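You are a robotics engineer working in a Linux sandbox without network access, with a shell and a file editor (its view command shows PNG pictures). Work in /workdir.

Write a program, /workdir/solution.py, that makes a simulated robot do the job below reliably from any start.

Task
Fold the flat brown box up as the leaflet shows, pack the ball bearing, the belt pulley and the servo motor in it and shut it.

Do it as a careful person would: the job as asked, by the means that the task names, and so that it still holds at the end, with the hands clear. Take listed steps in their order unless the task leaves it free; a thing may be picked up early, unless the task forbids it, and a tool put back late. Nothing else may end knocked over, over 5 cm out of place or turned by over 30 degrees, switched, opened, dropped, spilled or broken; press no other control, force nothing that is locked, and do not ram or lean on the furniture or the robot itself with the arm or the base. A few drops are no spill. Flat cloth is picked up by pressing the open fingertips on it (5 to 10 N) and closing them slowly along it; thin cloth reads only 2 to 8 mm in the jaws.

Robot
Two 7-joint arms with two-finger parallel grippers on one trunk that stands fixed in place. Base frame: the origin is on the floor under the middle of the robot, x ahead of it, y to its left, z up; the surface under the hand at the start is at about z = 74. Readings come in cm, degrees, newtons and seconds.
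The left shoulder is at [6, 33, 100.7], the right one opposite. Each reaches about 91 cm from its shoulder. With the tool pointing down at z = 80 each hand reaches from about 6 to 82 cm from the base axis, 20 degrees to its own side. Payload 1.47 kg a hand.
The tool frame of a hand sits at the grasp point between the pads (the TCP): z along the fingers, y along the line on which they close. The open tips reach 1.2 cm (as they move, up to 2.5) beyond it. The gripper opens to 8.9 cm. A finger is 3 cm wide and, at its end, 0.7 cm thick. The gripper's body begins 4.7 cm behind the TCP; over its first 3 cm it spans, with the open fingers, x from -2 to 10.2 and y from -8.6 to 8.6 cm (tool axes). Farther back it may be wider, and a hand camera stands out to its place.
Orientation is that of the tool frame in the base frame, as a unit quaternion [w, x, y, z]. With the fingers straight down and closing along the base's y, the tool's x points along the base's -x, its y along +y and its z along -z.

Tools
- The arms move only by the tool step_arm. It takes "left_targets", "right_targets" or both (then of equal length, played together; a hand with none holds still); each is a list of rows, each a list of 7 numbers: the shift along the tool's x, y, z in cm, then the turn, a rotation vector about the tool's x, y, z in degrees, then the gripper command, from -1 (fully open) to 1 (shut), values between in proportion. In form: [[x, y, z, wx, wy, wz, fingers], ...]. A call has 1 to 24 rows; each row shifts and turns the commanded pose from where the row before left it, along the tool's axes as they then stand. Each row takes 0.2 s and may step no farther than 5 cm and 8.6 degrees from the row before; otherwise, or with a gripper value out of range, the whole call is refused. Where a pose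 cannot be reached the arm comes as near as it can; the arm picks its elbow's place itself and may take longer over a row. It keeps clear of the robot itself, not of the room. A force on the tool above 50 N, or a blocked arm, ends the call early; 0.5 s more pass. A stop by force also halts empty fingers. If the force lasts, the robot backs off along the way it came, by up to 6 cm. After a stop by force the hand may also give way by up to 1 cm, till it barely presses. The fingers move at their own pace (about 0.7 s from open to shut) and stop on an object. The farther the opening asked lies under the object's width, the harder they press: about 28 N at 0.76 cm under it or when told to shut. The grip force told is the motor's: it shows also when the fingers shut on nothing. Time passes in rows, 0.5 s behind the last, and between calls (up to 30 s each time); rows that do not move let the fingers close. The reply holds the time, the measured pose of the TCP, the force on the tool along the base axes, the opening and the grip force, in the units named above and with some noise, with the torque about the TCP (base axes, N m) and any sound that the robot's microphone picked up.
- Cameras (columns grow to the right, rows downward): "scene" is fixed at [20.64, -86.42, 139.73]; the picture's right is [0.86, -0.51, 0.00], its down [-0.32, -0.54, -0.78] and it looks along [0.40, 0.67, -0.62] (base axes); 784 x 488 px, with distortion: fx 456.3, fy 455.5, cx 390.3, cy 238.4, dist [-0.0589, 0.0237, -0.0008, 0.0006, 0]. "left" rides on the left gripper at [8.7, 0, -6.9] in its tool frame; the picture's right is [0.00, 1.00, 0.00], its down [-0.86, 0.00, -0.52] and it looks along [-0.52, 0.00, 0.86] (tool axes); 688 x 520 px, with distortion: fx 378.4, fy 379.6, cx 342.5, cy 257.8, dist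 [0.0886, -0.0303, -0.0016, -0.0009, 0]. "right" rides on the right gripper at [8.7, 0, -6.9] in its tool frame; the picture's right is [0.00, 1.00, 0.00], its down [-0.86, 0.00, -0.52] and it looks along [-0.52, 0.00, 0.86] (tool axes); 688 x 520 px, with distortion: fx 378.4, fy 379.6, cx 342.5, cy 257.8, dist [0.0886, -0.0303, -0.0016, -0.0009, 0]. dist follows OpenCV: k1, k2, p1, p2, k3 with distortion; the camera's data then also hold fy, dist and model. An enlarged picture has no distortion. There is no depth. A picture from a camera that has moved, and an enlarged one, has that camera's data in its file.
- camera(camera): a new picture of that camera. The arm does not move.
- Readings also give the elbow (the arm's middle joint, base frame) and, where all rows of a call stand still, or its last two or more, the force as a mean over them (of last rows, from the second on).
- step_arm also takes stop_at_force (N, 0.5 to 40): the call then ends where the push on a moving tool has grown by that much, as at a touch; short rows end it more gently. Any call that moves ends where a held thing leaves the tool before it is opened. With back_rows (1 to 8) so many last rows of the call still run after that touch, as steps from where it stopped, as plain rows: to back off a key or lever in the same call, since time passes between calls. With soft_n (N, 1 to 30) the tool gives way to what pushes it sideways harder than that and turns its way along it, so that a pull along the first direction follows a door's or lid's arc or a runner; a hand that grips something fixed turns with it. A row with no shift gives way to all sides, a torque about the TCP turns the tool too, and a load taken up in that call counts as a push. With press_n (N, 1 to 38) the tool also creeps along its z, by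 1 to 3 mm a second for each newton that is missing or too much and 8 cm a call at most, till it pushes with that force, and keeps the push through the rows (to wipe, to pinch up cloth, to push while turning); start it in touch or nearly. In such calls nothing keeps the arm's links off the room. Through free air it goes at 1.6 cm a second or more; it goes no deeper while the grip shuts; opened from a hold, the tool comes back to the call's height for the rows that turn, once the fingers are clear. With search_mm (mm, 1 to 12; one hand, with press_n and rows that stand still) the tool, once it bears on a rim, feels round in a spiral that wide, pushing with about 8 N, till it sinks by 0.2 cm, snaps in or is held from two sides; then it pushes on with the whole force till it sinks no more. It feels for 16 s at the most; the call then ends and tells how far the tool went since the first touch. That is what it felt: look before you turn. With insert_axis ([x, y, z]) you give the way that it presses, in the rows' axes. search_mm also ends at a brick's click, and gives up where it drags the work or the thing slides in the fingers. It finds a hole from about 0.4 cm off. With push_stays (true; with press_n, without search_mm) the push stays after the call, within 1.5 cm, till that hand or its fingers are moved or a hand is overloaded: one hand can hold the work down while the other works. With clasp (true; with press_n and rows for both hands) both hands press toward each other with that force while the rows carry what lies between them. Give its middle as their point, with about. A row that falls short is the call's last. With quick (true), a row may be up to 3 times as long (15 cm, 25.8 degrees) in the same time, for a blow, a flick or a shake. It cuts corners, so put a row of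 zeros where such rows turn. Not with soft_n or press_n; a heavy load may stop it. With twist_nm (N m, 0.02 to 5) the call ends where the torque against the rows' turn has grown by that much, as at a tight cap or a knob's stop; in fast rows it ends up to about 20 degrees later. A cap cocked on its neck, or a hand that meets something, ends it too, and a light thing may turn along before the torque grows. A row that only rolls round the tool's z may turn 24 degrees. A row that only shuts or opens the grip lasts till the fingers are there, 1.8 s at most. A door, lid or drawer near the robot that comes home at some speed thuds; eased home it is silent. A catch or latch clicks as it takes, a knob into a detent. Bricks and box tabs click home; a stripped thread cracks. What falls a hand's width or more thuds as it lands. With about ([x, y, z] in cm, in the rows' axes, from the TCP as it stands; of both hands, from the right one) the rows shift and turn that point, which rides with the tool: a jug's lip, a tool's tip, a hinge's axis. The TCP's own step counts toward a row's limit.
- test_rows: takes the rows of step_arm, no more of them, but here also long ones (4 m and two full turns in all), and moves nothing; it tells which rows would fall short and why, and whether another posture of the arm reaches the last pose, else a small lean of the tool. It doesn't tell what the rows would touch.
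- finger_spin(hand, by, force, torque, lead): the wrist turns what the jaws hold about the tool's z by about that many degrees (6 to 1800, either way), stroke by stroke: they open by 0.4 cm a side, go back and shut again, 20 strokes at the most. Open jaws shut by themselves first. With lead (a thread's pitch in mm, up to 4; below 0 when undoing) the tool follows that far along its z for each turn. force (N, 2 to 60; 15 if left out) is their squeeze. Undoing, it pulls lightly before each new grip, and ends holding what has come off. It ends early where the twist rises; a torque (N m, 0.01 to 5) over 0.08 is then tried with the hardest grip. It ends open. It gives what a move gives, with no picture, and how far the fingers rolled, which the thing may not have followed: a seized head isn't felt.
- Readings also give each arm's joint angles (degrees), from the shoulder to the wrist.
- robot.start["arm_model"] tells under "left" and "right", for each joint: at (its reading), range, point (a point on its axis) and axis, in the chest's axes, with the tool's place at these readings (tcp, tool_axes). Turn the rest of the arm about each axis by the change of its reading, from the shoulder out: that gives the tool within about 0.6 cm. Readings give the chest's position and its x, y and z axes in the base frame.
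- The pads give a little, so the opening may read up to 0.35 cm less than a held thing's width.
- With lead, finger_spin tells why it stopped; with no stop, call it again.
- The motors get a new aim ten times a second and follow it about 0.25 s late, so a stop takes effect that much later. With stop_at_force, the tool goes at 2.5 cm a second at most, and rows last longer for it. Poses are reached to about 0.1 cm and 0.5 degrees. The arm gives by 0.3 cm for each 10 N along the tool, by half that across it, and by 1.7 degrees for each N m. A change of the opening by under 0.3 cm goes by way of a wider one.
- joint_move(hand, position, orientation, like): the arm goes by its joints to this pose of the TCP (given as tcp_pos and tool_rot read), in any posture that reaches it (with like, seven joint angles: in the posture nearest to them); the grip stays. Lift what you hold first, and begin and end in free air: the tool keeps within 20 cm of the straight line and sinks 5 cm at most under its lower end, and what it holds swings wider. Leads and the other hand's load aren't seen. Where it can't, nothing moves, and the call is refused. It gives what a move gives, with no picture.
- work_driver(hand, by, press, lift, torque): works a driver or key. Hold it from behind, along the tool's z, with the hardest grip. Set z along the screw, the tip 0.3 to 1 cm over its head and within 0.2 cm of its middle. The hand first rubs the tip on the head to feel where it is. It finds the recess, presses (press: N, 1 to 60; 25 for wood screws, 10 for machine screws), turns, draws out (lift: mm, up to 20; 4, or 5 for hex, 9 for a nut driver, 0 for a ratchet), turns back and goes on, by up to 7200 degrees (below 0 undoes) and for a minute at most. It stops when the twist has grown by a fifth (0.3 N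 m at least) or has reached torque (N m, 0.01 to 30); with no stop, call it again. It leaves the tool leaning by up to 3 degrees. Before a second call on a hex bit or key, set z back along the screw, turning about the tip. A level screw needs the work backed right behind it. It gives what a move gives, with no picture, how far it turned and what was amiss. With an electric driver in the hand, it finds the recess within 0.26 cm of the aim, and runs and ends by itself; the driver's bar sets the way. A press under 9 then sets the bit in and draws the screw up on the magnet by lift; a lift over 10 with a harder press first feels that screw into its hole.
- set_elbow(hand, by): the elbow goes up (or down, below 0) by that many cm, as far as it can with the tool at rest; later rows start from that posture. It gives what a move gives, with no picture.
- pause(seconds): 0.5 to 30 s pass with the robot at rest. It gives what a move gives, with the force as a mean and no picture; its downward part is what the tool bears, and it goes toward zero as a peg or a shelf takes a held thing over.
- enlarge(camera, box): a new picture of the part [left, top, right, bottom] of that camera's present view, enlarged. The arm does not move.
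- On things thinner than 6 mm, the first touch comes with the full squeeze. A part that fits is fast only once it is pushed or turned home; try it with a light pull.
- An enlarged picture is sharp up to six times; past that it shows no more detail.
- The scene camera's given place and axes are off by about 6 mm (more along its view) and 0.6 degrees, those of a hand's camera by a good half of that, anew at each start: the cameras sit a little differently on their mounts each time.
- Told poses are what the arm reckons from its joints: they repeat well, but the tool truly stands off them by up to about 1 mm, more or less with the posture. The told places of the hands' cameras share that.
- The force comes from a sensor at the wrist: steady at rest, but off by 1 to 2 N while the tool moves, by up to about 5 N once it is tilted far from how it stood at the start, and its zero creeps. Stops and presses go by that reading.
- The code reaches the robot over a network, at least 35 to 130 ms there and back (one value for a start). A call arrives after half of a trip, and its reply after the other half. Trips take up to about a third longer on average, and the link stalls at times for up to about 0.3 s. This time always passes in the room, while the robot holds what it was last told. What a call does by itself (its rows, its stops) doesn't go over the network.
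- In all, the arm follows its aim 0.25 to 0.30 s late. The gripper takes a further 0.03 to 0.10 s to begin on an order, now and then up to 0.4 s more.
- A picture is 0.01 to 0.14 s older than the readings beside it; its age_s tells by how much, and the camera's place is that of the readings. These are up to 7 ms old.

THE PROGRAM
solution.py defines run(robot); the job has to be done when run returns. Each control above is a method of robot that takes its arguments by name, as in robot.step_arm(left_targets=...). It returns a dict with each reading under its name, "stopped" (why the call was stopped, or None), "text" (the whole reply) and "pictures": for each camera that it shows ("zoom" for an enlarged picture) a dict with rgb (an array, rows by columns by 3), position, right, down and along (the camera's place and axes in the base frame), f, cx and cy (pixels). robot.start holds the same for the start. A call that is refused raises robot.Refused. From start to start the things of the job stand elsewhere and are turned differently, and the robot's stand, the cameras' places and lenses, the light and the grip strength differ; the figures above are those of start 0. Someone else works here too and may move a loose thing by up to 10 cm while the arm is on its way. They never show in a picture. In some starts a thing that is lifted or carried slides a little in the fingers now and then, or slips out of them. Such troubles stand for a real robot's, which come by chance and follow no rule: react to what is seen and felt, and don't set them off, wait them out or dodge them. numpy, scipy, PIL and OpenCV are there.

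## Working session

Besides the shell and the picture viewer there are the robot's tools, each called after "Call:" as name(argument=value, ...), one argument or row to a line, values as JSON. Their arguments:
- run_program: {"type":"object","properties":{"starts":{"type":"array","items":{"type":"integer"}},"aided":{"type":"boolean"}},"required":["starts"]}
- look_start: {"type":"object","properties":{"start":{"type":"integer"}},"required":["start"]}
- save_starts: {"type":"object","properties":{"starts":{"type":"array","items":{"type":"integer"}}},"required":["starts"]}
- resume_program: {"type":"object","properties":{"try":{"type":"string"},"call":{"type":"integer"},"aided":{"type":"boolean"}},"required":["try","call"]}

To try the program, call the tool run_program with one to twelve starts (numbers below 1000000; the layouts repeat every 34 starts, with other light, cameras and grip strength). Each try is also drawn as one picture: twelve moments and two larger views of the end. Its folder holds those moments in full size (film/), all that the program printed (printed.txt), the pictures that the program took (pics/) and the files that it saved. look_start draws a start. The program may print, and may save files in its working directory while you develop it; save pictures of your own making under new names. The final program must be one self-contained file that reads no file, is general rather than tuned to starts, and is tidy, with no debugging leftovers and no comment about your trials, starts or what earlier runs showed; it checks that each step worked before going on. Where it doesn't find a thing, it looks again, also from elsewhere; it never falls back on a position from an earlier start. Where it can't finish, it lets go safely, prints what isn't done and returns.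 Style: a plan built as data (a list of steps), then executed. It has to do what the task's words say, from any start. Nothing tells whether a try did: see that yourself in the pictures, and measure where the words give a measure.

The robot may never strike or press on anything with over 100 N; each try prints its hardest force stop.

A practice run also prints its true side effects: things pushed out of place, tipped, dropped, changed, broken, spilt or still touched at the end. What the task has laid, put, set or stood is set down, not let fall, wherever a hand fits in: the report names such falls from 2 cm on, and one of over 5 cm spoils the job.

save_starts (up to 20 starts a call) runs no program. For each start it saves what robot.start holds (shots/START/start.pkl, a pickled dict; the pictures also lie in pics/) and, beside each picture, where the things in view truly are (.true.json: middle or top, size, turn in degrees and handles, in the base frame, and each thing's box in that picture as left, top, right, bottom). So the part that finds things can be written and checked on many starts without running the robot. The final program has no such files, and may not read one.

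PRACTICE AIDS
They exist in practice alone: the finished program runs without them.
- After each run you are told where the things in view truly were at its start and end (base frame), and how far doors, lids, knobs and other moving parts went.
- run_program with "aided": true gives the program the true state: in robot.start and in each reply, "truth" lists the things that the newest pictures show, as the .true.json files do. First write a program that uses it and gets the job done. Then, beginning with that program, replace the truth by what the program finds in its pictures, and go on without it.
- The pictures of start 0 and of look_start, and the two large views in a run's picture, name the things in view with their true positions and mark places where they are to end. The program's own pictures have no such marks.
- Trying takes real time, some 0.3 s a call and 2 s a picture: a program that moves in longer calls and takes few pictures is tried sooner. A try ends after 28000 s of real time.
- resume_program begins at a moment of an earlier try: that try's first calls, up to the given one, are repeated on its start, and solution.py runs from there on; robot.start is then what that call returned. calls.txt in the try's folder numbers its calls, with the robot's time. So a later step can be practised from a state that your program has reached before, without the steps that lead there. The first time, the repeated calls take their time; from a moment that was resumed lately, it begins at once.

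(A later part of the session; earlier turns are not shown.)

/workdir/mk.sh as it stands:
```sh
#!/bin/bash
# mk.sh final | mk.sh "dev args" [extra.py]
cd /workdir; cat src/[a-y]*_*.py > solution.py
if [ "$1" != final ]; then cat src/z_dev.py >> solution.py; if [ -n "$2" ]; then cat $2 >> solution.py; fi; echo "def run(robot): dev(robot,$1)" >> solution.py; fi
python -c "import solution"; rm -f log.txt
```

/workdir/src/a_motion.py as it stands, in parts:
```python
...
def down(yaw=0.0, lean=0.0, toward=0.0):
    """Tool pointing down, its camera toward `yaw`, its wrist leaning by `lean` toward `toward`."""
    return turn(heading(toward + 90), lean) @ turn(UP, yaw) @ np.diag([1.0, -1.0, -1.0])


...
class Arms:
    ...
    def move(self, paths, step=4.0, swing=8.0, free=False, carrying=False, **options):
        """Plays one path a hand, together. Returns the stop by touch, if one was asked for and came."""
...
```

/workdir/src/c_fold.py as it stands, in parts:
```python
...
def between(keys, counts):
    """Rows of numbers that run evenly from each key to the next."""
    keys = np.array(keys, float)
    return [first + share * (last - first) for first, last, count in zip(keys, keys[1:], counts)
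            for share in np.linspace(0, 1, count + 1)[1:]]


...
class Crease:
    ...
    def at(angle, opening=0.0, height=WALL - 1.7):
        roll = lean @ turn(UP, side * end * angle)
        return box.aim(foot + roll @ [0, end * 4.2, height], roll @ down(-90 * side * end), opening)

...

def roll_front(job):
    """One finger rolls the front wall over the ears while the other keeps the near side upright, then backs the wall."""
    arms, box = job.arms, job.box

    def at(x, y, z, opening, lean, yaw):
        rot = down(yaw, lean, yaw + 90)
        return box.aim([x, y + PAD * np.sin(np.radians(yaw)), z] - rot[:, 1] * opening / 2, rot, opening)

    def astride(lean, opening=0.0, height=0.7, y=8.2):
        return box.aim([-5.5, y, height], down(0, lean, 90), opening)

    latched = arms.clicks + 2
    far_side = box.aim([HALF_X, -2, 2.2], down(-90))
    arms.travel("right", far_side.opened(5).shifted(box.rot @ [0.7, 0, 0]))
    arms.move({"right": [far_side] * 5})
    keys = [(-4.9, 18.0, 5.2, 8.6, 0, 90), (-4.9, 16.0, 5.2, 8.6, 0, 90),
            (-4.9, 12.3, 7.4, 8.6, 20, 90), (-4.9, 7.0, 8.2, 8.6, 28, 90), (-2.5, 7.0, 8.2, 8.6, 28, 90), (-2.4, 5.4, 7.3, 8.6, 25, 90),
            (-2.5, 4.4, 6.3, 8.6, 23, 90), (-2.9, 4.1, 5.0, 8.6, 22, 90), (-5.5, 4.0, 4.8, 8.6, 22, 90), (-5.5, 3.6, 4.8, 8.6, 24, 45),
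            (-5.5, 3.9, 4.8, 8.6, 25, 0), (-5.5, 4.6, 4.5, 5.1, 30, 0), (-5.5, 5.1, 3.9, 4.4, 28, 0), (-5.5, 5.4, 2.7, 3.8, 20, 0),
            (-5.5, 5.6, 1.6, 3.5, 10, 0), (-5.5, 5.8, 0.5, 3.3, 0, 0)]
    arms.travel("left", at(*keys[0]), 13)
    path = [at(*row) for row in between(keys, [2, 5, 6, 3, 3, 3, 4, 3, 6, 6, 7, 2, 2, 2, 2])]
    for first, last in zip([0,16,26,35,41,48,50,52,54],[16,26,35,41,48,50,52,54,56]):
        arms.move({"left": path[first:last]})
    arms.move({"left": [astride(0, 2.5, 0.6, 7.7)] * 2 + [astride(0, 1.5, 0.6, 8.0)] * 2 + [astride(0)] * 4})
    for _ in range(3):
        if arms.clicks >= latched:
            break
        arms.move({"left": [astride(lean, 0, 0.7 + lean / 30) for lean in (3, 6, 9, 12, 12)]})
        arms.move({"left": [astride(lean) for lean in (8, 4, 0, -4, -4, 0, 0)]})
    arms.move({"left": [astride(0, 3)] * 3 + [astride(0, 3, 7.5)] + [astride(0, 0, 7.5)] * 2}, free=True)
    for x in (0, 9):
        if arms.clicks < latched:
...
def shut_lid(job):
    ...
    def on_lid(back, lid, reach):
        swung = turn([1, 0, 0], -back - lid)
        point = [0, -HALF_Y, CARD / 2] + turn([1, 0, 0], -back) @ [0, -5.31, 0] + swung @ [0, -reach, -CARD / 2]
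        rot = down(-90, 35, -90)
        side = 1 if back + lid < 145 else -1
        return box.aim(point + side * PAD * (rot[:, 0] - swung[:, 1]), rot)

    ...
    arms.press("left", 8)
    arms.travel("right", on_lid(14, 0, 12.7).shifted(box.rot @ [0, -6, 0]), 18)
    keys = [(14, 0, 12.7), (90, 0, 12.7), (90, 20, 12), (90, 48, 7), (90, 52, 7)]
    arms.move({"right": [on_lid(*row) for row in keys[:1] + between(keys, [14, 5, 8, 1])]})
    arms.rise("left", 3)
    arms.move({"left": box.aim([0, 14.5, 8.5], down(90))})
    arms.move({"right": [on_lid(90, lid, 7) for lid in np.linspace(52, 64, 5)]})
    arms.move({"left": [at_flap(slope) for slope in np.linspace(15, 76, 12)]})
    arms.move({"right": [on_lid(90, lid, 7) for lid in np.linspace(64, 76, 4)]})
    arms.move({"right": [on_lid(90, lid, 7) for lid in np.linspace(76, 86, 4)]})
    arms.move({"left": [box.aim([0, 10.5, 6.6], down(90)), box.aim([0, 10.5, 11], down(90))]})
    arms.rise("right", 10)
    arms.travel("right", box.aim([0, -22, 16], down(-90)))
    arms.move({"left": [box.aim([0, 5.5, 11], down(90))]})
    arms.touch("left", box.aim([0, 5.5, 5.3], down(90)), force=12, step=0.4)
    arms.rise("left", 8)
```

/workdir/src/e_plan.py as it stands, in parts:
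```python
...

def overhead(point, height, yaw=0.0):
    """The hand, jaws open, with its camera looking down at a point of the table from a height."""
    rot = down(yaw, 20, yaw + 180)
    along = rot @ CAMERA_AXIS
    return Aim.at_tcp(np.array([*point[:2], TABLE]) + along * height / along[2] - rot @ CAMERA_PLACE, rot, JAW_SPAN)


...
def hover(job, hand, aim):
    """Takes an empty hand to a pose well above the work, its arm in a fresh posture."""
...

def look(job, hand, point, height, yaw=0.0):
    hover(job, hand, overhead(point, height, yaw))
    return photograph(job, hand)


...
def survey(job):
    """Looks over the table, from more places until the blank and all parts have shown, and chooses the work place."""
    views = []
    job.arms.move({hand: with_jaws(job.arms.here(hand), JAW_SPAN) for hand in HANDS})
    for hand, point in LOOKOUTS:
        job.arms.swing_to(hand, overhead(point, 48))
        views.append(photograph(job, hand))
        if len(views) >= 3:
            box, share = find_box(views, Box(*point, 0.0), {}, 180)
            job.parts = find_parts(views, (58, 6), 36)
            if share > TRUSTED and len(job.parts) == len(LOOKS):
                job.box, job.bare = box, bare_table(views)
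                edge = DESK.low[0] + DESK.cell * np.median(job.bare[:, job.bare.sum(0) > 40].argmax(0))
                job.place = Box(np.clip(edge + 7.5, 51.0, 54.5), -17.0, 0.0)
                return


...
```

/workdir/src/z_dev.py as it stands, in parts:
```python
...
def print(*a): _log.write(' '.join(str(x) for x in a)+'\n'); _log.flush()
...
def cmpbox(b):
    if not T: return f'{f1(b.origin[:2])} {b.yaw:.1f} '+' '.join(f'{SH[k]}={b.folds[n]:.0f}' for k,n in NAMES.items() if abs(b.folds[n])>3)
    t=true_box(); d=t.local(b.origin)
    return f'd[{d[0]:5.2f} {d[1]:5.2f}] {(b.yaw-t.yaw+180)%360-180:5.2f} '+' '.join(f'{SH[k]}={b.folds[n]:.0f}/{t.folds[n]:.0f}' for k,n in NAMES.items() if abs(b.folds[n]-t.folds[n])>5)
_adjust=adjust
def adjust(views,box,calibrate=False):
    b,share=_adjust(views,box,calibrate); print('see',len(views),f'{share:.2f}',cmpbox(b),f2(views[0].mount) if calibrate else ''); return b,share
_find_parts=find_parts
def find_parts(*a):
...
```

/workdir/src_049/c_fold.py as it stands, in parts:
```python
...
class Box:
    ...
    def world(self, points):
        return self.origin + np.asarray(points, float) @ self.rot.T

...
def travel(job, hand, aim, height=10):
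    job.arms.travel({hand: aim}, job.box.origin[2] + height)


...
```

Call:
resume_program(
  try="064_start0",
  call=234,
  aided=true,
)

```text
start 0: the program ran to its end; ended at 958 s after 201 calls; force stops 0; side effects: none; picture: runs/066_start0/film.png
truly, at the start (base frame, cm): flat brown box middle [58.8, -23.9, 74.1], turned 151.0 degrees; ball bearing middle [48.9, 8.5, 74.9], turned 164.0 degrees; flat brown box inside top [58.7, -24.0, 74.3], turned 151.0 degrees; belt pulley middle [73.1, -1.6, 74.9], turned -105.0 degrees; servo motor middle [74.2, 17.6, 74.9], turned 165.0 degrees; flat brown box right back ear middle [42.2, -27.4, 74.1], turned to 0.0 degrees (shut 90.0, open 0.0); flat brown box right side middle [47.7, -17.6, 74.1], turned to 0.0 degrees (shut 90.0, open 0.0); flat brown box back wall middle [53.3, -33.7, 74.1], turned to -0.0 degrees (shut 90.0, open 0.0); flat brown box right lid wing middle [37.6, -37.7, 74.1], turned to 0.0 degrees (shut 90.0, open 0.0); flat brown box lid middle [48.0, -43.1, 74.1], turned to -0.0 degrees (shut 90.0, open 0.0); flat brown box right front ear middle [53.2, -7.8, 74.1], turned to -0.0 degrees (shut 90.0, open 0.0); flat brown box front wall middle [64.4, -14.0, 74.1], turned to -0.0 degrees (shut 90.0, open 0.0); flat brown box left back ear middle [64.5, -40.0, 74.1], turned to 0.0 degrees (shut 90.0, open 0.0); flat brown box wall top middle [65.8, -11.4, 74.1], turned to -0.0 degrees (shut 90.0, open 0.0); flat brown box lid flap middle [42.9, -52.2, 74.1], turned to 0.0 degrees (shut 90.0, open 0.0); flat brown box left side middle [70.0, -30.2, 74.1], turned to -0.0 degrees (shut 90.0, open 0.0)
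truly, at the end (base frame, cm): servo motor middle [57.2, -5.3, 75.2], turned 178.0 degrees; flat brown box wall top middle [52.0, 2.0, 79.5], turned to 78.4 degrees (shut 90.0, open 0.0); flat brown box front wall middle [52.1, 2.4, 76.8], turned to 89.6 degrees (shut 90.0, open 0.0); flat brown box inner wall middle [52.0, 1.7, 77.0], turned to 100.7 degrees (shut 90.0, open 0.0); flat brown box lid flap middle [52.0, 1.2, 76.9], turned to 87.2 degrees (shut 90.0, open 0.0); flat brown box back wall middle [51.6, -15.0, 76.8], turned to 88.4 degrees (shut 90.0, open 0.0); flat brown box lid middle [51.8, -6.9, 79.3], turned to 92.7 degrees (shut 90.0, open 0.0); flat brown box right side middle [41.6, -6.0, 76.8], turned to 89.4 degrees (shut 90.0, open 0.0); flat brown box right lid wing middle [42.1, -6.4, 77.2], turned to 90.3 degrees (shut 90.0, open 0.0); blue plug middle [67.6, 47.6, 74.7], turned -93.0 degrees; flat brown box left lid wing middle [61.5, -6.9, 77.2], turned to 89.8 degrees (shut 90.0, open 0.0); flat brown box left side middle [62.0, -6.6, 76.8], turned to 89.4 degrees (shut 90.0, open 0.0)
truly, parts that move: flat brown box right back ear turns from 90 (shut) to 0 (open) degrees: 0 at the start, -18.2 to 151.7 on the way, 89.5 at the end; flat brown box right side turns from 90 (shut) to 0 (open) degrees: 0 at the start, 0 to 143.7 on the way, 89.4 at the end; flat brown box back wall turns from 90 (shut) to 0 (open) degrees: -0 at the start, -1.8 to 90.5 on the way, 88.4 at the end; flat brown box right lid wing turns from 90 (shut) to 0 (open) degrees: 0 at the start, -2 to 172 on the way, 90.3 at the end; flat brown box lid turns from 90 (shut) to 0 (open) degrees: -0 at the start, -0.1 to 92.7 on the way, 92.7 at the end; flat brown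 box right front ear turns from 90 (shut) to 0 (open) degrees: -0 at the start, -18.2 to 152.2 on the way, 89.6 at the end; flat brown box front wall turns from 90 (shut) to 0 (open) degrees: -0 at the start, -0.1 to 92.3 on the way, 89.6 at the end; flat brown box left back ear turns from 90 (shut) to 0 (open) degrees: 0 at the start, -8.8 to 151.8 on the way, 89.5 at the end
```

```bash
cd /workdir; ./sm 066
```

```text
--- 066_start0
[11] see 2 1.00 d[ 0.03 -0.04] 0.35 Eff=84/90 ; see 2 1.00 d[ 0.03 -0.04] 0.36 Eff=84/90 ; 
[12] parts bearing[0.2 -0.0] pulley[-0.2 0.1] motor[-0.3 -0.1]; see 2 1.00 d[ 0.07 0.01] 0.35 Eff=85/90 ; see 2 1.00 d[ 0.07 -0.02] 0.33 Eff=84/90 ; parts bearing[0.1 0.1]; 
[13] parts pulley[0.2 -0.1] motor[0.7 -0.1]; see 2 1.00 d[ 0.07 0.02] 0.40 ; see 2 1.00 d[ 0.07 0.00] 0.38 Eff=85/90 ; parts bearing[0.1 0.1] pulley[0.1 0.1]; 
[14] parts motor[0.3 0.1]; see 2 1.00 d[ 0.05 0.03] 0.42 Eff=85/90 ; see 2 1.00 d[ 0.06 0.01] 0.40 Eff=85/90 ; parts bearing[0.1 0.1] pulley[0.1 0.1] motor[0.2 0.2]; 
[15] see 2 1.00 d[ 0.02 -0.16] 0.32 Eff=83/90 ; see 2 1.00 d[-0.03 -0.15] 0.25 Eff=83/90 LID=83/91 ; see 2 0.99 d[ 0.03 -0.18] 0.27 Eff=82/90 ; see 2 0.99 d[ 0.05 -0.18] 0.26 Eff=82/90 ; 
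The box is folded, packed and shut.
END Sf=89 Sn=89 Eff=90 Efn=90 Ebf=90 Ebn=90 FW=90 WT=78 IW=101 BW=88 LID=93 Wf=90 Wn=90 FL=87 {'ball bearing': '[-5.7 1.0 1.2]', 'belt pulley': '[-0.2 -1.3 1.2]', 'servo motor': '[5.4 1.2 1.2]'}
```

```bash
cd /workdir; awk '/^== 15/,0' runs/066_start0/log.txt | cut -c1-190
```

```text
== 15 shut the lid 831.3
146 mv L[0.07 9.03 9.90] 
147 touch L[-0.05 8.81 6.44] 
148 touch L[0.00 8.94 5.51] 
149 press L[0.00 8.95 5.48]F[0.8 -0.6 7.2] 
150 mv R[-0.04 -34.92 17.93] 
151 touch R[0.04 -34.91 3.90] 
152 mv R[-0.04 -4.10 14.86]F[1.0 -1.4 0.3] BW=90 LID=30
153 mv R[-0.06 -3.24 10.12] Ebf=90 LID=50
154 press L[-0.00 9.04 5.44]F[-1.0 1.8 7.0] 
155 mv L[-0.13 8.99 8.08] 
156 mv L[-0.02 14.55 8.53] Ebn=90
157 mv R[0.01 -2.53 8.98]F[-0.2 -1.6 1.2] LID=62
158 mv L[-0.01 8.77 6.19]F[0.9 2.5 0.5] R[-0.01 -2.65 9.19]F[-1.3 -2.5 4.3] LID=60 FL=99
159 mv R[0.04 -2.21 8.24]F[-0.2 -2.1 4.7] LID=70 FL=105
160 mv R[0.07 -2.04 7.53]F[-3.1 -3.2 10.6] LID=78 FL=102
161 mv L[0.00 10.53 11.01] R[0.07 -1.97 7.13]F[0.9 -1.0 2.9] LID=82 FL=96
162 mv R[-0.08 -1.93 16.93] 
163 mv R[0.09 -21.87 16.14] 
164 mv L[0.03 5.50 11.04] 
165 touch L[0.02 5.52 5.43]F[0.2 0.0 2.0] LID=90 FL=90
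166 mv L[-0.04 5.53 13.31] LID=91
167 mv L[-0.00 5.51 24.28] w8.88 
168 jm L[-8.71 32.06 23.96] q[11,-17,-1,130,0,66,10] w8.88 
169 mv R[0.01 -21.84 24.25] w8.88 
170 jm R[-3.26 -3.10 35.42] q[32,-12,2,113,-12,63,38] w8.88 
172 jm R[-2.77 -20.99 35.48] q[8,-26,1,126,-3,60,10] w8.88 
see 2 1.00 d[ 0.02 -0.16]  0.32 Eff=83/90 
see 2 1.00 d[-0.03 -0.15]  0.25 Eff=83/90 LID=83/91 
174 mv L[-0.17 8.87 9.92] box[0.0 0.1 0.1]-0/0 
175 touch L[0.01 8.92 6.50] 
176 touch L[0.05 8.96 5.54] 
177 press L[0.00 9.03 5.48]F[0.3 -0.4 7.6] FL=89
178 mv R[-0.01 -34.90 17.93] 
179 touch R[0.05 -34.81 3.92] LID=92 FL=88
180 mv R[0.06 -4.08 14.55] BW=89
181 mv R[0.03 -3.29 9.76] 
182 press L[-0.00 9.07 5.47]F[-0.6 1.1 6.8] BW=88
183 mv L[-0.14 9.11 8.08] 
184 mv L[0.00 14.46 8.52] 
185 mv R[0.03 -2.58 8.71] 
186 mv L[-0.00 8.71 6.24] 
187 mv R[0.01 -2.14 7.62] 
188 mv R[-0.03 -1.94 6.66] 
189 mv L[-0.03 10.48 10.97] 
190 mv R[0.05 -2.02 16.60] 
191 mv R[-0.06 -22.00 16.06] 
192 mv L[0.06 5.43 11.04] 
193 touch L[0.07 5.50 5.36]F[-0.5 0.2 2.0] LID=93 FL=87
194 mv L[-0.03 5.49 13.34] 
195 mv L[0.04 5.45 24.24] w8.88 
196 jm L[-8.78 32.25 23.93] q[10,-17,0,130,0,66,11] w8.88 
197 mv R[-0.02 -21.90 24.22] w8.88 
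198 jm R[-3.26 -3.08 35.51] q[31,-13,3,113,-12,63,38] w8.88 
200 jm R[-2.69 -21.08 35.46] q[8,-26,1,126,-3,60,10] w8.88 
see 2 0.99 d[ 0.03 -0.18]  0.27 Eff=82/90 
see 2 0.99 d[ 0.05 -0.18]  0.26 Eff=82/90 
The box is folded, packed and shut.
END Sf=89 Sn=89 Eff=90 Efn=90 Ebf=90 Ebn=90 FW=90 WT=78 IW=101 BW=88 LID=93 Wf=90 Wn=90 FL=87 {'ball bearing': '[-5.7 1.0 1.2]', 'belt pulley': '[-0.2 -1.3 1.2]', 'servo motor': '[5.4 1.2 1.
```

View /workdir/runs/066_start0/film.png

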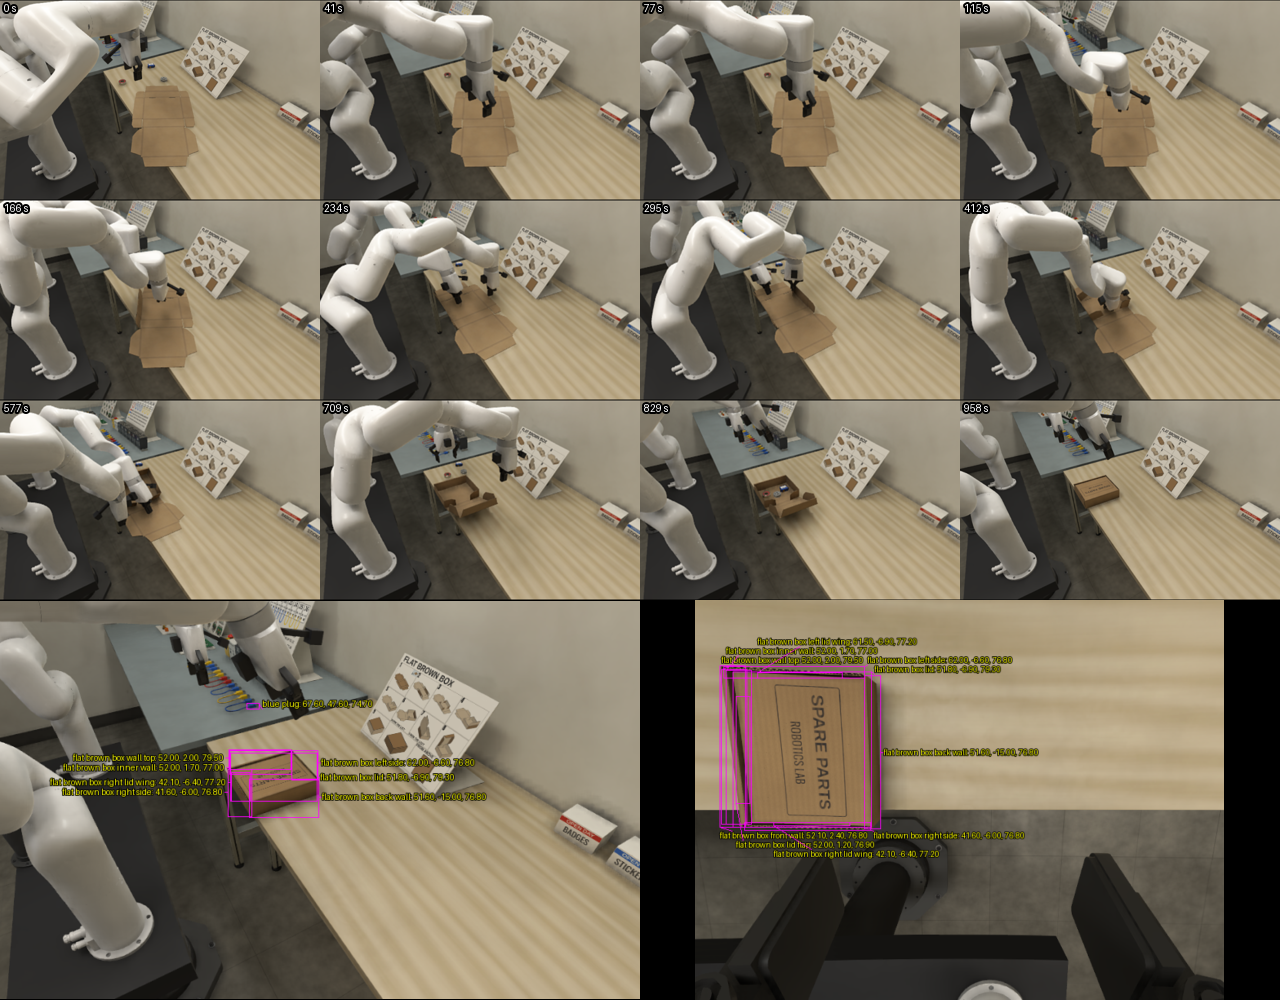

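```bash
cd /workdir; python - <<'E'
def sub(f,a,b,n=1):
    s=open(f).read(); assert a in s,(f,a); open(f,'w').write(s.replace(a,b) if n==0 else s.replace(a,b,n))
f='/workdir/src/e_plan.py'
sub(f,'''def overhead(point, height, yaw=0.0):
    """The hand, jaws open, with its camera looking down at a point of the table from a height."""
    rot = down(yaw, 20, yaw + 180)''','''def overhead(point, height, yaw=0.0, lean=20):
    """The hand, jaws open, with its camera looking down at a point of the table from a height; with less lean, at a slant."""
    rot = down(yaw, lean, yaw + 180)''')
sub(f,'''def look(job, hand, point, height, yaw=0.0):
    hover(job, hand, overhead(point, height, yaw))''','''def look(job, hand, *viewpoint, **options):
    hover(job, hand, overhead(*viewpoint, **options))''')
sub(f,'''    views = []
    for offset, height in (((-7, -3), 46), ((-7, -21), 46), ((0, -10), 52), ((-12, 6), 52)):
        views.append(look(job, "right", np.clip(job.box.origin[:2] + offset, (40, -50), (58, 6)), height))
        if len(views) >= 2:
            box, share = find_box(views, job.box, expected, 44)
''','''    views = [look(job, "right", job.box.world([-4, 0, 0]), 30, lean=0)] if "lid" in expected else []
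    for count, (x, y, height) in enumerate(((-7, -3, 46), (-7, -21, 46), (0, -10, 52), (-12, 6, 52))):
        views.append(look(job, "right", np.clip(job.box.origin[:2] + [x, y], (40, -50), (58, 6)), height))
        if count:
            box, share = find_box(views, job.box, expected, 44)
''')
f='/workdir/src/c_fold.py'
s=open(f).read()
a=s.index('    keys = [(-4.9, 18.0'); b=s.index('    arms.move({"left": [astride(0, 2.5')
s=s[:a]+'''    arms.travel("left", at(*ROLL_WAY[0][1:]), 13)
    for (_, *last), (count, *following) in zip(ROLL_WAY, ROLL_WAY[1:]):
        arms.move({"left": [at(*row) for row in between([last, following], [count])]})
'''+s[b:]
s=s.replace('''def roll_front(job):''','''# The way of the finger that rolls the front in: rows to get there, its tip's x, y and z, the opening, the lean and the yaw.
ROLL_WAY = [(0, -4.9, 18.0, 5.2, 8.6, 0, 90), (2, -4.9, 16.0, 5.2, 8.6, 0, 90), (5, -4.9, 12.3, 7.4, 8.6, 20, 90),
            (6, -4.9, 7.0, 8.2, 8.6, 28, 90), (3, -2.5, 7.0, 8.2, 8.6, 28, 90), (3, -2.4, 5.4, 7.3, 8.6, 25, 90),
            (3, -2.5, 4.4, 6.3, 8.6, 23, 90), (4, -2.9, 4.1, 5.0, 8.6, 22, 90), (3, -5.5, 4.0, 4.8, 8.6, 22, 90),
            (6, -5.5, 3.6, 4.8, 8.6, 24, 45), (6, -5.5, 3.9, 4.8, 8.6, 25, 0), (7, -5.5, 4.6, 4.5, 5.1, 30, 0),
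            (2, -5.5, 5.1, 3.9, 4.4, 28, 0), (2, -5.5, 5.4, 2.7, 3.8, 20, 0), (2, -5.5, 5.6, 1.6, 3.5, 10, 0),
            (2, -5.5, 5.8, 0.5, 3.3, 0, 0)]


def roll_front(job):''')
s=s.replace('''    arms.move({"right": [on_lid(90, lid, 7) for lid in np.linspace(64, 76, 4)]})
    arms.move({"right": [on_lid(90, lid, 7) for lid in np.linspace(76, 86, 4)]})
''','''    arms.move({"right": [on_lid(90, lid, 7) for lid in np.linspace(64, 86, 9)]})
''')
open(f,'w').write(s)
sub('/workdir/src/z_dev.py',"""b,share=_adjust(views,box,calibrate); print(""","""b,share=_adjust(views,box,calibrate); calibrate and print(""")
sub('/workdir/src/z_dev.py',"""_find_parts=find_parts""","""_find_box=find_box
def find_box(views,*a):
    b,share=_find_box(views,*a); print('see',len(views),f'{share:.2f}',cmpbox(b)); return b,share
_find_parts=find_parts""")
sub('/workdir/src/z_dev.py',"""if abs(b.folds[n]-t.folds[n])>5)""","""if abs(b.folds[n]-t.folds[n])>(12 if 'ear' in n.split() else 2 if n=='lid' else 6))""")
E
cat > sm <<'E'
#!/usr/bin/env python3
# sm RUN [v]: summary of each start of a run; without v only what is unusual
import sys,glob,re,os
V=len(sys.argv)>2
for d in sorted(glob.glob('/workdir/runs/'+sys.argv[1]+'*/')):
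    print('---',os.path.basename(d[:-1])); step='?'; n=0; worst=0
    for l in open(d+'log.txt'):
        l=re.sub(' +',' ',l.strip())
        if l.startswith('=='): step=l.split()[1]; n=0
        elif l.startswith('see'):
            n+=1; m=re.match(r'see \d (\S+) d\[ ?(\S+) (\S+)\] (\S+)(.*)',l)
            if m and int(step)>=5: worst=max(worst,abs(float(m[2])),abs(float(m[3])))
            if V or n>1 or float(l.split()[2])<0.93 or (m and '=' in m[5]): print(f'[{step}]',l[:200])
        elif l.startswith('parts'):
            if V: print(f'[{step}]',l)
        elif re.match(r'\d+ ',l):
            if ('out of reach' in l or 'STOP' in l) and not ('left the tool' in l and (step=='9' or 'w8' in l)): print(f'[{step}]  ',l[:210])
        elif l and not re.match('left|right|chest|time|stopped in',l): print(f'[{step}]',l[:230])
    print('worst pose error',worst)
E
chmod +x sm; ./mk.sh 0,99,None,3
```

```text
(no output)
```

Call:
run_program(
  starts=[1,2,5,9,15,30],
  aided=true,
)

```text
start 1: the program ran to its end; ended at 217 s after 86 calls; force stops 0; side effects: none; picture: runs/067_start1/film.png
truly, at the start (base frame, cm): flat brown box middle [55.8, -27.1, 74.1], turned -176.0 degrees; ball bearing middle [46.9, 18.7, 74.9], turned -112.0 degrees; flat brown box inside top [55.8, -27.3, 74.3], turned -176.0 degrees; belt pulley middle [60.0, 9.9, 74.9], turned 75.0 degrees; servo motor middle [77.6, 13.3, 74.9], turned -85.0 degrees; flat brown box back wall middle [56.5, -38.4, 74.1], turned to -0.0 degrees (shut 90.0, open 0.0); flat brown box right side middle [43.0, -27.9, 74.1], turned to 0.0 degrees (shut 90.0, open 0.0); flat brown box left side middle [68.6, -26.3, 74.1], turned to 0.0 degrees (shut 90.0, open 0.0); flat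 brown box right back ear middle [43.7, -39.2, 74.1], turned to 0.0 degrees (shut 90.0, open 0.0); flat brown box left back ear middle [69.3, -37.5, 74.1], turned to 0.0 degrees (shut 90.0, open 0.0); flat brown box front wall middle [55.1, -15.8, 74.1], turned to -0.0 degrees (shut 90.0, open 0.0); flat brown box lid middle [57.2, -49.2, 74.1], turned to 0.0 degrees (shut 90.0, open 0.0); flat brown box wall top middle [54.9, -12.8, 74.1], turned to -0.0 degrees (shut 90.0, open 0.0); flat brown box right front ear middle [42.3, -16.7, 74.1], turned to -0.0 degrees (shut 90.0, open 0.0); flat brown box left front ear middle [67.8, -15.1, 74.1], turned to -0.0 degrees (shut 90.0, open 0.0); flat brown box inner wall middle [54.7, -9.9, 74.1], turned to -0.0 degrees (shut 90.0, open 0.0)
truly, at the end (base frame, cm): flat brown box middle [55.9, -27.3, 74.1], turned -176.0 degrees; ball bearing middle [46.9, 18.7, 74.9], turned -112.0 degrees; flat brown box inside top [55.9, -27.5, 74.3], turned -176.0 degrees; belt pulley middle [59.8, 18.2, 74.9], turned 75.0 degrees; servo motor middle [69.6, 13.0, 74.9], turned -90.0 degrees; flat brown box lid middle [57.3, -49.4, 74.2], turned to -0.0 degrees (shut 90.0, open 0.0); flat brown box right lid wing middle [45.6, -50.5, 74.2], turned to 0.0 degrees (shut 90.0, open 0.0); blue plug middle [62.6, 47.6, 74.7], turned -93.0 degrees; flat brown box back wall middle [56.6, -38.6, 74.2], turned to 0.0 degrees (shut 90.0, open 0.0); flat brown box lid flap middle [57.9, -59.7, 74.1], turned to -0.0 degrees (shut 90.0, open 0.0); flat brown box right back ear middle [43.8, -39.3, 74.2], turned to 0.0 degrees (shut 90.0, open 0.0); flat brown box left lid wing middle [69.0, -49.0, 74.2], turned to 0.0 degrees (shut 90.0, open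 0.0); flat brown box left back ear middle [69.4, -37.8, 74.2], turned to 0.0 degrees (shut 90.0, open 0.0); flat brown box right side middle [43.1, -28.1, 74.2], turned to 0.0 degrees (shut 90.0, open 0.0)
truly, parts that move: flat brown box back wall turns from 90 (shut) to 0 (open) degrees: -0 at the start, -0 to -0 on the way, 0 at the end; flat brown box right side turns from 90 (shut) to 0 (open) degrees: 0 at the start, 0 to 0 on the way, 0 at the end; flat brown box left side turns from 90 (shut) to 0 (open) degrees: 0 at the start, 0 to 0.1 on the way, 0.1 at the end; flat brown box right back ear turns from 90 (shut) to 0 (open) degrees: 0 at the start, 0 to 0 on the way, 0 at the end; flat brown box left back ear turns from 90 (shut) to 0 (open) degrees: 0 at the start, 0 to 0 on the way, 0 at the end; flat brown box front wall turns from 90 (shut) to 0 (open) degrees: -0 at the start, -0 to 0.2 on the way, 0.1 at the end; flat brown box lid turns from 90 (shut) to 0 (open) degrees: 0 at the start, 0 to 0 on the way, -0 at the end; flat brown box wall top turns from 90 (shut) to 0 (open) degrees: -0 at the start, -0 to -0 on the way, -0 at the end

start 2: the program ran to its end; ended at 957 s after 423 calls; force stops 1, the hardest at 50 N; side effects: none; picture: runs/067_start2/film.png
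truly, at the start (base frame, cm): flat brown box middle [52.3, -8.1, 74.1], turned 173.0 degrees; ball bearing middle [73.5, 21.7, 74.9], turned -151.0 degrees; flat brown box inside top [52.3, -8.3, 74.3], turned 173.0 degrees; belt pulley middle [72.2, 6.5, 74.9], turned 48.0 degrees; servo motor middle [64.5, 23.9, 74.9], turned 36.0 degrees; flat brown box right back ear middle [38.2, -17.7, 74.1], turned to 0.0 degrees (shut 90.0, open 0.0); blue plug middle [57.6, 52.6, 74.7], turned -93.0 degrees; flat brown box back wall middle [50.9, -19.4, 74.1], turned to -0.0 degrees (shut 90.0, open 0.0); flat brown box right lid wing middle [37.8, -28.9, 74.1], turned to 0.0 degrees (shut 90.0, open 0.0); flat brown box right side middle [39.6, -6.5, 74.1], turned to 0.0 degrees (shut 90.0, open 0.0); flat brown box inner wall middle [54.5, 9.0, 74.1], turned to -0.0 degrees (shut 90.0, open 0.0); flat brown box lid middle [49.5, -30.1, 74.1], turned to 0.0 degrees (shut 90.0, open 0.0); flat brown box wall top middle [54.1, 6.1, 74.1], turned to -0.0 degrees (shut 90.0, open 0.0); flat brown box left back ear middle [63.6, -20.9, 74.1], turned to 0.0 degrees (shut 90.0, open 0.0); flat brown box front wall middle [53.8, 3.1, 74.1], turned to -0.0 degrees (shut 90.0, open 0.0); flat brown box lid flap middle [48.2, -40.3, 74.1], turned to 0.0 degrees (shut 90.0, open 0.0)
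truly, at the end (base frame, cm): servo motor middle [57.3, -5.4, 75.2], turned -1.0 degrees; flat brown box wall top middle [51.8, 2.0, 79.5], turned to 78.3 degrees (shut 90.0, open 0.0); flat brown box front wall middle [51.8, 2.3, 76.8], turned to 89.6 degrees (shut 90.0, open 0.0); flat brown box inner wall middle [51.8, 1.6, 77.0], turned to 100.8 degrees (shut 90.0, open 0.0); flat brown box lid flap middle [51.8, 1.3, 77.0], turned to 89.4 degrees (shut 90.0, open 0.0); flat brown box back wall middle [51.5, -15.0, 76.8], turned to 90.1 degrees (shut 90.0, open 0.0); flat brown box lid middle [51.6, -6.8, 79.3], turned to 90.9 degrees (shut 90.0, open 0.0); blue plug middle [57.6, 52.6, 74.7], turned -93.0 degrees; flat brown box right lid wing middle [42.0, -6.3, 77.2], turned to 90.5 degrees (shut 90.0, open 0.0); flat brown box right side middle [41.5, -6.1, 76.8], turned to 89.3 degrees (shut 90.0, open 0.0); flat brown box left lid wing middle [61.3, -6.7, 77.2], turned to 90.6 degrees (shut 90.0, open 0.0); flat brown box left side middle [61.8, -6.6, 76.8], turned to 89.3 degrees (shut 90.0, open 0.0)
truly, parts that move: flat brown box right back ear turns from 90 (shut) to 0 (open) degrees: 0 at the start, -19.2 to 151.5 on the way, 89.7 at the end; flat brown box back wall turns from 90 (shut) to 0 (open) degrees: -0 at the start, -1.8 to 90.5 on the way, 90.1 at the end; flat brown box right lid wing turns from 90 (shut) to 0 (open) degrees: 0 at the start, 0 to 172 on the way, 90.5 at the end; flat brown box right side turns from 90 (shut) to 0 (open) degrees: 0 at the start, 0 to 144.1 on the way, 89.3 at the end; flat brown box inner wall turns from 90 (shut) to 0 (open) degrees: -0 at the start, -0 to 109.6 on the way, 100.8 at the end; flat brown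 box lid turns from 90 (shut) to 0 (open) degrees: 0 at the start, -0.1 to 90.9 on the way, 90.9 at the end; flat brown box wall top turns from 90 (shut) to 0 (open) degrees: -0 at the start, -0 to 98.2 on the way, 78.3 at the end; flat brown box left back ear turns from 90 (shut) to 0 (open) degrees: 0 at the start, -9.7 to 152 on the way, 89.7 at the end

start 5: the program ran to its end; ended at 928 s after 422 calls; force stops 0; side effects: none; picture: runs/067_start5/film.png
truly, at the start (base frame, cm): flat brown box middle [49.1, -13.9, 74.1], turned -153.0 degrees; ball bearing middle [47.6, 14.1, 74.9], turned 41.0 degrees; flat brown box inside top [49.2, -14.1, 74.3], turned -153.0 degrees; belt pulley middle [46.4, 21.8, 74.9], turned -112.0 degrees; servo motor middle [70.3, 11.8, 74.9], turned 120.0 degrees; flat brown box back wall middle [54.2, -24.0, 74.1], turned to -0.0 degrees (shut 90.0, open 0.0); flat brown box left side middle [60.5, -8.1, 74.1], turned to 0.0 degrees (shut 90.0, open 0.0); flat brown box left back ear middle [65.6, -18.1, 74.1], turned to 0.0 degrees (shut 90.0, open 0.0); flat brown box right side middle [37.7, -19.7, 74.1], turned to 0.0 degrees (shut 90.0, open 0.0); flat brown box front wall middle [43.9, -3.8, 74.1], turned to -0.0 degrees (shut 90.0, open 0.0); flat brown box right back ear middle [42.8, -29.8, 74.1], turned to 0.0 degrees (shut 90.0, open 0.0); flat brown box wall top middle [42.6, -1.2, 74.1], turned to -0.0 degrees (shut 90.0, open 0.0); flat brown box lid middle [59.1, -33.6, 74.1], turned to 0.0 degrees (shut 90.0, open 0.0); flat brown box left front ear middle [55.4, 1.9, 74.1], turned to -0.0 degrees (shut 90.0, open 0.0); flat brown box right front ear middle [32.6, -9.7, 74.1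], turned to -0.0 degrees (shut 90.0, open 0.0); flat brown box inner wall middle [41.2, 1.5, 74.1], turned to -0.0 degrees (shut 90.0, open 0.0)
truly, at the end (base frame, cm): flat brown box middle [51.5, -6.3, 74.1], turned 179.0 degrees; ball bearing middle [45.9, -5.1, 75.2], turned 85.0 degrees; belt pulley middle [51.3, -7.6, 75.2], turned -98.0 degrees; servo motor middle [56.9, -5.2, 75.2], turned 180.0 degrees; flat brown box wall top middle [51.6, 2.1, 79.6], turned to 72.2 degrees (shut 90.0, open 0.0); flat brown box front wall middle [51.6, 2.4, 76.8], turned to 89.8 degrees (shut 90.0, open 0.0); flat brown box inner wall middle [51.6, 1.7, 77.0], turned to 106.6 degrees (shut 90.0, open 0.0); flat brown box lid flap middle [51.6, 1.4, 77.0], turned to 89.5 degrees (shut 90.0, open 0.0); flat brown box left front ear middle [58.9, 1.9, 76.8], turned to 89.6 degrees (shut 90.0, open 0.0); flat brown box back wall middle [51.4, -14.9, 76.8], turned to 90.0 degrees (shut 90.0, open 0.0); flat brown box lid middle [51.5, -6.8, 79.3], turned to 90.8 degrees (shut 90.0, open 0.0); flat brown box right lid wing middle [41.8, -6.3, 77.3], turned to 90.5 degrees (shut 90.0, open 0.0); flat brown box right side middle [41.3, -6.1, 76.8], turned to 89.3 degrees (shut 90.0, open 0.0); flat brown box left lid wing middle [61.2, -6.6, 77.3], turned to 90.2 degrees (shut 90.0, open 0.0); flat brown box left side middle [61.7, -6.4, 76.8], turned to 89.3 degrees (shut 90.0, open 0.0)
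truly, parts that move: flat brown box back wall turns from 90 (shut) to 0 (open) degrees: -0 at the start, -1.7 to 90.5 on the way, 90 at the end; flat brown box left side turns from 90 (shut) to 0 (open) degrees: 0 at the start, 0 to 139.6 on the way, 89.3 at the end; flat brown box left back ear turns from 90 (shut) to 0 (open) degrees: 0 at the start, -8.9 to 151.6 on the way, 89.6 at the end; flat brown box right side turns from 90 (shut) to 0 (open) degrees: 0 at the start, 0 to 145.1 on the way, 89.3 at the end; flat brown box front wall turns from 90 (shut) to 0 (open) degrees: -0 at the start, -0.1 to 94 on the way, 89.8 at the end; flat brown box right back ear turns from 90 (shut) to 0 (open) degrees: 0 at the start, -21.4 to 151.9 on the way, 89.6 at the end; flat brown box wall top turns from 90 (shut) to 0 (open) degrees: -0 at the start, -0 to 97.9 on the way, 72.2 at the end; flat brown box lid turns from 90 (shut) to 0 (open) degrees: 0 at the start, -0.1 to 90.8 on the way, 90.8 at the end

start 9: the program ran to its end; ended at 253 s after 105 calls; force stops 1, the hardest at 50 N; side effects: none; picture: runs/067_start9/film.png
truly, at the start (base frame, cm): flat brown box middle [61.6, -28.5, 74.1], turned 169.0 degrees; ball bearing middle [47.9, 4.5, 74.9], turned 59.0 degrees; flat brown box inside top [61.5, -28.6, 74.3], turned 169.0 degrees; belt pulley middle [74.6, -3.3, 74.9], turned 158.0 degrees; servo motor middle [45.0, -9.3, 74.9], turned 97.0 degrees; flat brown box right back ear middle [46.9, -37.1, 74.1], turned to 0.0 degrees (shut 90.0, open 0.0); flat brown box right lid wing middle [45.8, -48.3, 74.1], turned to 0.0 degrees (shut 90.0, open 0.0); flat brown box back wall middle [59.4, -39.6, 74.1], turned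 to -0.0 degrees (shut 90.0, open 0.0); flat brown box lid middle [57.4, -50.2, 74.1], turned to 0.0 degrees (shut 90.0, open 0.0); flat brown box right front ear middle [51.1, -15.0, 74.1], turned to -0.0 degrees (shut 90.0, open 0.0); flat brown box right side middle [49.0, -26.1, 74.1], turned to 0.0 degrees (shut 90.0, open 0.0); flat brown box lid flap middle [55.5, -60.4, 74.1], turned to 0.0 degrees (shut 90.0, open 0.0); flat brown box inner wall middle [64.8, -11.5, 74.1], turned to -0.0 degrees (shut 90.0, open 0.0); flat brown box wall top middle [64.3, -14.4, 74.1], turned to -0.0 degrees (shut 90.0, open 0.0); flat brown box left lid wing middle [68.9, -52.8, 74.1], turned to 0.0 degrees (shut 90.0, open 0.0); flat brown box left back ear middle [72.0, -41.9, 74.1], turned to 0.0 degrees (shut 90.0, open 0.0)
truly, at the end (base frame, cm): flat brown box middle [53.0, -19.0, 74.1], turned 167.0 degrees; ball bearing middle [48.0, 13.5, 74.9], turned 59.0 degrees; flat brown box inside top [53.0, -19.2, 74.3], turned 167.0 degrees; belt pulley middle [69.9, 13.1, 74.9], turned 159.0 degrees; servo motor middle [57.4, 13.5, 74.9], turned 100.0 degrees; flat brown box lid middle [48.2, -40.6, 74.1], turned to -0.0 degrees (shut 90.0, open 0.0); flat brown box back wall middle [50.6, -30.1, 74.1], turned to 0.0 degrees (shut 90.0, open 0.0); flat brown box left lid wing middle [59.6, -43.5, 74.2], turned to 0.1 degrees (shut 90.0, open 0.0); flat brown box lid flap middle [45.9, -50.7, 74.1], turned to 0.0 degrees (shut 90.0, open 0.0); flat brown box right lid wing middle [36.6, -38.4, 74.2], turned to 0.1 degrees (shut 90.0, open 0.0); flat brown box left back ear middle [63.1, -32.8, 74.2], turned to 0.4 degrees (shut 90.0, open 0.0); flat brown box inner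 wall middle [56.8, -2.2, 74.2], turned to -0.0 degrees (shut 90.0, open 0.0); flat brown box right front ear middle [43.0, -5.3, 74.2], turned to 0.1 degrees (shut 90.0, open 0.0); flat brown box right back ear middle [38.1, -27.2, 74.2], turned to 0.3 degrees (shut 90.0, open 0.0); flat brown box wall top middle [56.2, -5.1, 74.2], turned to -0.0 degrees (shut 90.0, open 0.0); flat brown box left side middle [65.5, -21.8, 74.2], turned to 0.3 degrees (shut 90.0, open 0.0)
truly, parts that move: flat brown box right back ear turns from 90 (shut) to 0 (open) degrees: 0 at the start, 0 to 0.3 on the way, 0.3 at the end; flat brown box right lid wing turns from 90 (shut) to 0 (open) degrees: 0 at the start, 0 to 0.1 on the way, 0.1 at the end; flat brown box back wall turns from 90 (shut) to 0 (open) degrees: -0 at the start, -0 to -0 on the way, 0 at the end; flat brown box lid turns from 90 (shut) to 0 (open) degrees: 0 at the start, 0 to 0 on the way, -0 at the end; flat brown box right front ear turns from 90 (shut) to 0 (open) degrees: -0 at the start, -0 to 0.1 on the way, 0.1 at the end; flat brown box right side turns from 90 (shut) to 0 (open) degrees: 0 at the start, 0 to 0.2 on the way, 0.2 at the end; flat brown box lid flap turns from 90 (shut) to 0 (open) degrees: 0 at the start, 0 to 0 on the way, 0 at the end; flat brown box inner wall turns from 90 (shut) to 0 (open) degrees: -0 at the start, -0 to -0 on the way, -0 at the end

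start 15: the program ran to its end; ended at 259 s after 106 calls; force stops 0; side effects: none; picture: runs/067_start15/film.png
truly, at the start (base frame, cm): flat brown box middle [55.0, -31.3, 74.1], turned -165.0 degrees; ball bearing middle [41.4, 2.2, 74.9], turned 178.0 degrees; flat brown box inside top [55.0, -31.4, 74.3], turned -165.0 degrees; belt pulley middle [56.1, 2.6, 74.9], turned -135.0 degrees; servo motor middle [50.6, -4.6, 74.9], turned 169.0 degrees; flat brown box right side middle [42.6, -34.5, 74.1], turned to 0.0 degrees (shut 90.0, open 0.0); flat brown box inner wall middle [50.6, -14.6, 74.1], turned to -0.0 degrees (shut 90.0, open 0.0); flat brown box right back ear middle [45.5, -45.4, 74.1], turned to 0.0 degrees (shut 90.0, open 0.0); flat brown box right front ear middle [39.7, -23.7, 74.1], turned to -0.0 degrees (shut 90.0, open 0.0); flat brown box wall top middle [51.3, -17.4, 74.1], turned to -0.0 degrees (shut 90.0, open 0.0); flat brown box front wall middle [52.1, -20.3, 74.1], turned to -0.0 degrees (shut 90.0, open 0.0); flat brown box back wall middle [57.9, -42.2, 74.1], turned to -0.0 degrees (shut 90.0, open 0.0); blue plug middle [57.6, 37.6, 74.7], turned -93.0 degrees; flat brown box left front ear middle [64.5, -17.1, 74.1], turned to -0.0 degrees (shut 90.0, open 0.0); flat brown box right lid wing middle [49.4, -56.0, 74.1], turned to 0.0 degrees (shut 90.0, open 0.0); flat brown box lid middle [60.7, -52.6, 74.1], turned to 0.0 degrees (shut 90.0, open 0.0)
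truly, at the end (base frame, cm): flat brown box middle [53.2, -19.1, 74.1], turned -169.0 degrees; ball bearing middle [41.1, 13.5, 74.9], turned 179.0 degrees; flat brown box inside top [53.2, -19.2, 74.3], turned -169.0 degrees; belt pulley middle [56.0, 13.5, 74.9], turned -135.0 degrees; servo motor middle [65.5, 13.5, 74.9], turned 170.0 degrees; blue plug middle [57.6, 37.6, 74.7], turned -93.0 degrees; flat brown box right lid wing middle [46.1, -43.4, 74.2], turned to 0.1 degrees (shut 90.0, open 0.0); flat brown box lid middle [57.6, -40.7, 74.1], turned to -0.0 degrees (shut 90.0, open 0.0); flat brown box right back ear middle [42.9, -32.6, 74.2], turned to 0.1 degrees (shut 90.0, open 0.0); flat brown box inner wall middle [49.8, -2.1, 74.2], turned to 0.0 degrees (shut 90.0, open 0.0); flat brown box back wall middle [55.4, -30.2, 74.1], turned to 0.0 degrees (shut 90.0, open 0.0); flat brown box lid flap middle [59.6, -50.9, 74.2], turned to 0.0 degrees (shut 90.0, open 0.0); flat brown box wall top middle [50.3, -5.0, 74.2], turned to 0.0 degrees (shut 90.0, open 0.0); flat brown box left lid wing middle [69.2, -38.7, 74.2], turned to 0.0 degrees (shut 90.0, open 0.0); flat brown box right side middle [40.6, -21.6, 74.2], turned to 0.2 degrees (shut 90.0, open 0.0); flat brown box left back ear middle [68.0, -27.5, 74.2], turned to 0.2 degrees (shut 90.0, open 0.0)
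truly, parts that move: flat brown box right side turns from 90 (shut) to 0 (open) degrees: 0 at the start, 0 to 0.2 on the way, 0.2 at the end; flat brown box inner wall turns from 90 (shut) to 0 (open) degrees: -0 at the start, -0 to -0 on the way, 0 at the end; flat brown box right back ear turns from 90 (shut) to 0 (open) degrees: 0 at the start, 0 to 0.1 on the way, 0.1 at the end; flat brown box right front ear turns from 90 (shut) to 0 (open) degrees: -0 at the start, -0 to 0.1 on the way, 0.1 at the end; flat brown box wall top turns from 90 (shut) to 0 (open) degrees: -0 at the start, -0 to -0 on the way, 0 at the end; flat brown box front wall turns from 90 (shut) to 0 (open) degrees: -0 at the start, -0 to 0.1 on the way, 0.1 at the end; flat brown box back wall turns from 90 (shut) to 0 (open) degrees: -0 at the start, -0 to -0 on the way, 0 at the end; flat brown box left front ear turns from 90 (shut) to 0 (open) degrees: -0 at the start, -0 to -0 on the way, -0 at the end

start 30: the program ran to its end; ended at 669 s after 290 calls; force stops 1, the hardest at 50 N; side effects: none; picture: runs/067_start30/film.png
truly, at the start (base frame, cm): flat brown box middle [59.0, -8.6, 74.1], turned 152.0 degrees; ball bearing middle [50.8, 26.8, 74.9], turned 87.0 degrees; flat brown box inside top [58.9, -8.8, 74.3], turned 152.0 degrees; belt pulley middle [64.0, 18.9, 74.9], turned 65.0 degrees; servo motor middle [74.2, 10.8, 74.9], turned -25.0 degrees; flat brown box right back ear middle [42.4, -12.6, 74.1], turned to 0.0 degrees (shut 90.0, open 0.0); flat brown box right side middle [47.6, -2.7, 74.1], turned to 0.0 degrees (shut 90.0, open 0.0); flat brown box back wall middle [53.7, -18.6, 74.1], turned to -0.0 degrees (shut 90.0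, open 0.0); flat brown box right lid wing middle [38.1, -23.0, 74.1], turned to 0.0 degrees (shut 90.0, open 0.0); flat brown box lid middle [48.7, -28.2, 74.1], turned to 0.0 degrees (shut 90.0, open 0.0); flat brown box right front ear middle [52.9, 7.3, 74.1], turned to -0.0 degrees (shut 90.0, open 0.0); flat brown box front wall middle [64.3, 1.4, 74.1], turned to -0.0 degrees (shut 90.0, open 0.0); flat brown box left back ear middle [65.1, -24.5, 74.1], turned to 0.0 degrees (shut 90.0, open 0.0); flat brown box wall top middle [65.6, 4.0, 74.1], turned to -0.0 degrees (shut 90.0, open 0.0); flat brown box left side middle [70.3, -14.6, 74.1], turned to 0.0 degrees (shut 90.0, open 0.0); flat brown box lid flap middle [43.9, -37.4, 74.1], turned to 0.0 degrees (shut 90.0, open 0.0)
truly, at the end (base frame, cm): flat brown box middle [51.4, -10.5, 74.1], turned 179.0 degrees; ball bearing middle [50.8, 26.8, 74.9], turned 87.0 degrees; flat brown box inside top [51.4, -10.7, 74.3], turned 179.0 degrees; belt pulley middle [64.0, 18.9, 74.9], turned 65.0 degrees; servo motor middle [72.6, 23.2, 74.9], turned -29.0 degrees; flat brown box lid flap middle [50.7, -42.2, 79.9], turned to 0.3 degrees (shut 90.0, open 0.0); flat brown box lid middle [50.9, -32.2, 77.4], turned to 1.0 degrees (shut 90.0, open 0.0); flat brown box right lid wing middle [39.2, -32.3, 77.4], turned to 0.3 degrees (shut 90.0, open 0.0); flat brown box wall top middle [51.6, -2.1, 79.5], turned to 78.3 degrees (shut 90.0, open 0.0); flat brown box right front ear middle [44.3, -2.0, 76.9], turned to 89.9 degrees (shut 90.0, open 0.0); flat brown box right back ear middle [43.9, -19.2, 76.9], turned to 79.3 degrees (shut 90.0, open 0.0); flat brown box left lid wing middle [62.7, -32.8, 77.5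], turned to 0.5 degrees (shut 90.0, open 0.0); flat brown box front wall middle [51.6, -1.8, 76.8], turned to 89.6 degrees (shut 90.0, open 0.0); flat brown box inner wall middle [51.6, -2.5, 77.0], turned to 100.8 degrees (shut 90.0, open 0.0); flat brown box back wall middle [51.2, -21.7, 74.8], turned to 13.2 degrees (shut 90.0, open 0.0); flat brown box left back ear middle [58.5, -19.5, 76.9], turned to 79.4 degrees (shut 90.0, open 0.0)
truly, parts that move: flat brown box right back ear turns from 90 (shut) to 0 (open) degrees: 0 at the start, -20 to 151.7 on the way, 79.3 at the end; flat brown box right side turns from 90 (shut) to 0 (open) degrees: 0 at the start, 0 to 144.5 on the way, 88.6 at the end; flat brown box back wall turns from 90 (shut) to 0 (open) degrees: -0 at the start, -1.7 to 13.2 on the way, 13.2 at the end; flat brown box right lid wing turns from 90 (shut) to 0 (open) degrees: 0 at the start, 0 to 0.3 on the way, 0.3 at the end; flat brown box lid turns from 90 (shut) to 0 (open) degrees: 0 at the start, -0.1 to 7.1 on the way, 1 at the end; flat brown box right front ear turns from 90 (shut) to 0 (open) degrees: -0 at the start, -20 to 151.7 on the way, 89.9 at the end; flat brown box front wall turns from 90 (shut) to 0 (open) degrees: -0 at the start, -0.1 to 93.2 on the way, 89.6 at the end; flat brown box left back ear turns from 90 (shut) to 0 (open) degrees: 0 at the start, -9.2 to 151.7 on the way, 79.4 at the end
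```

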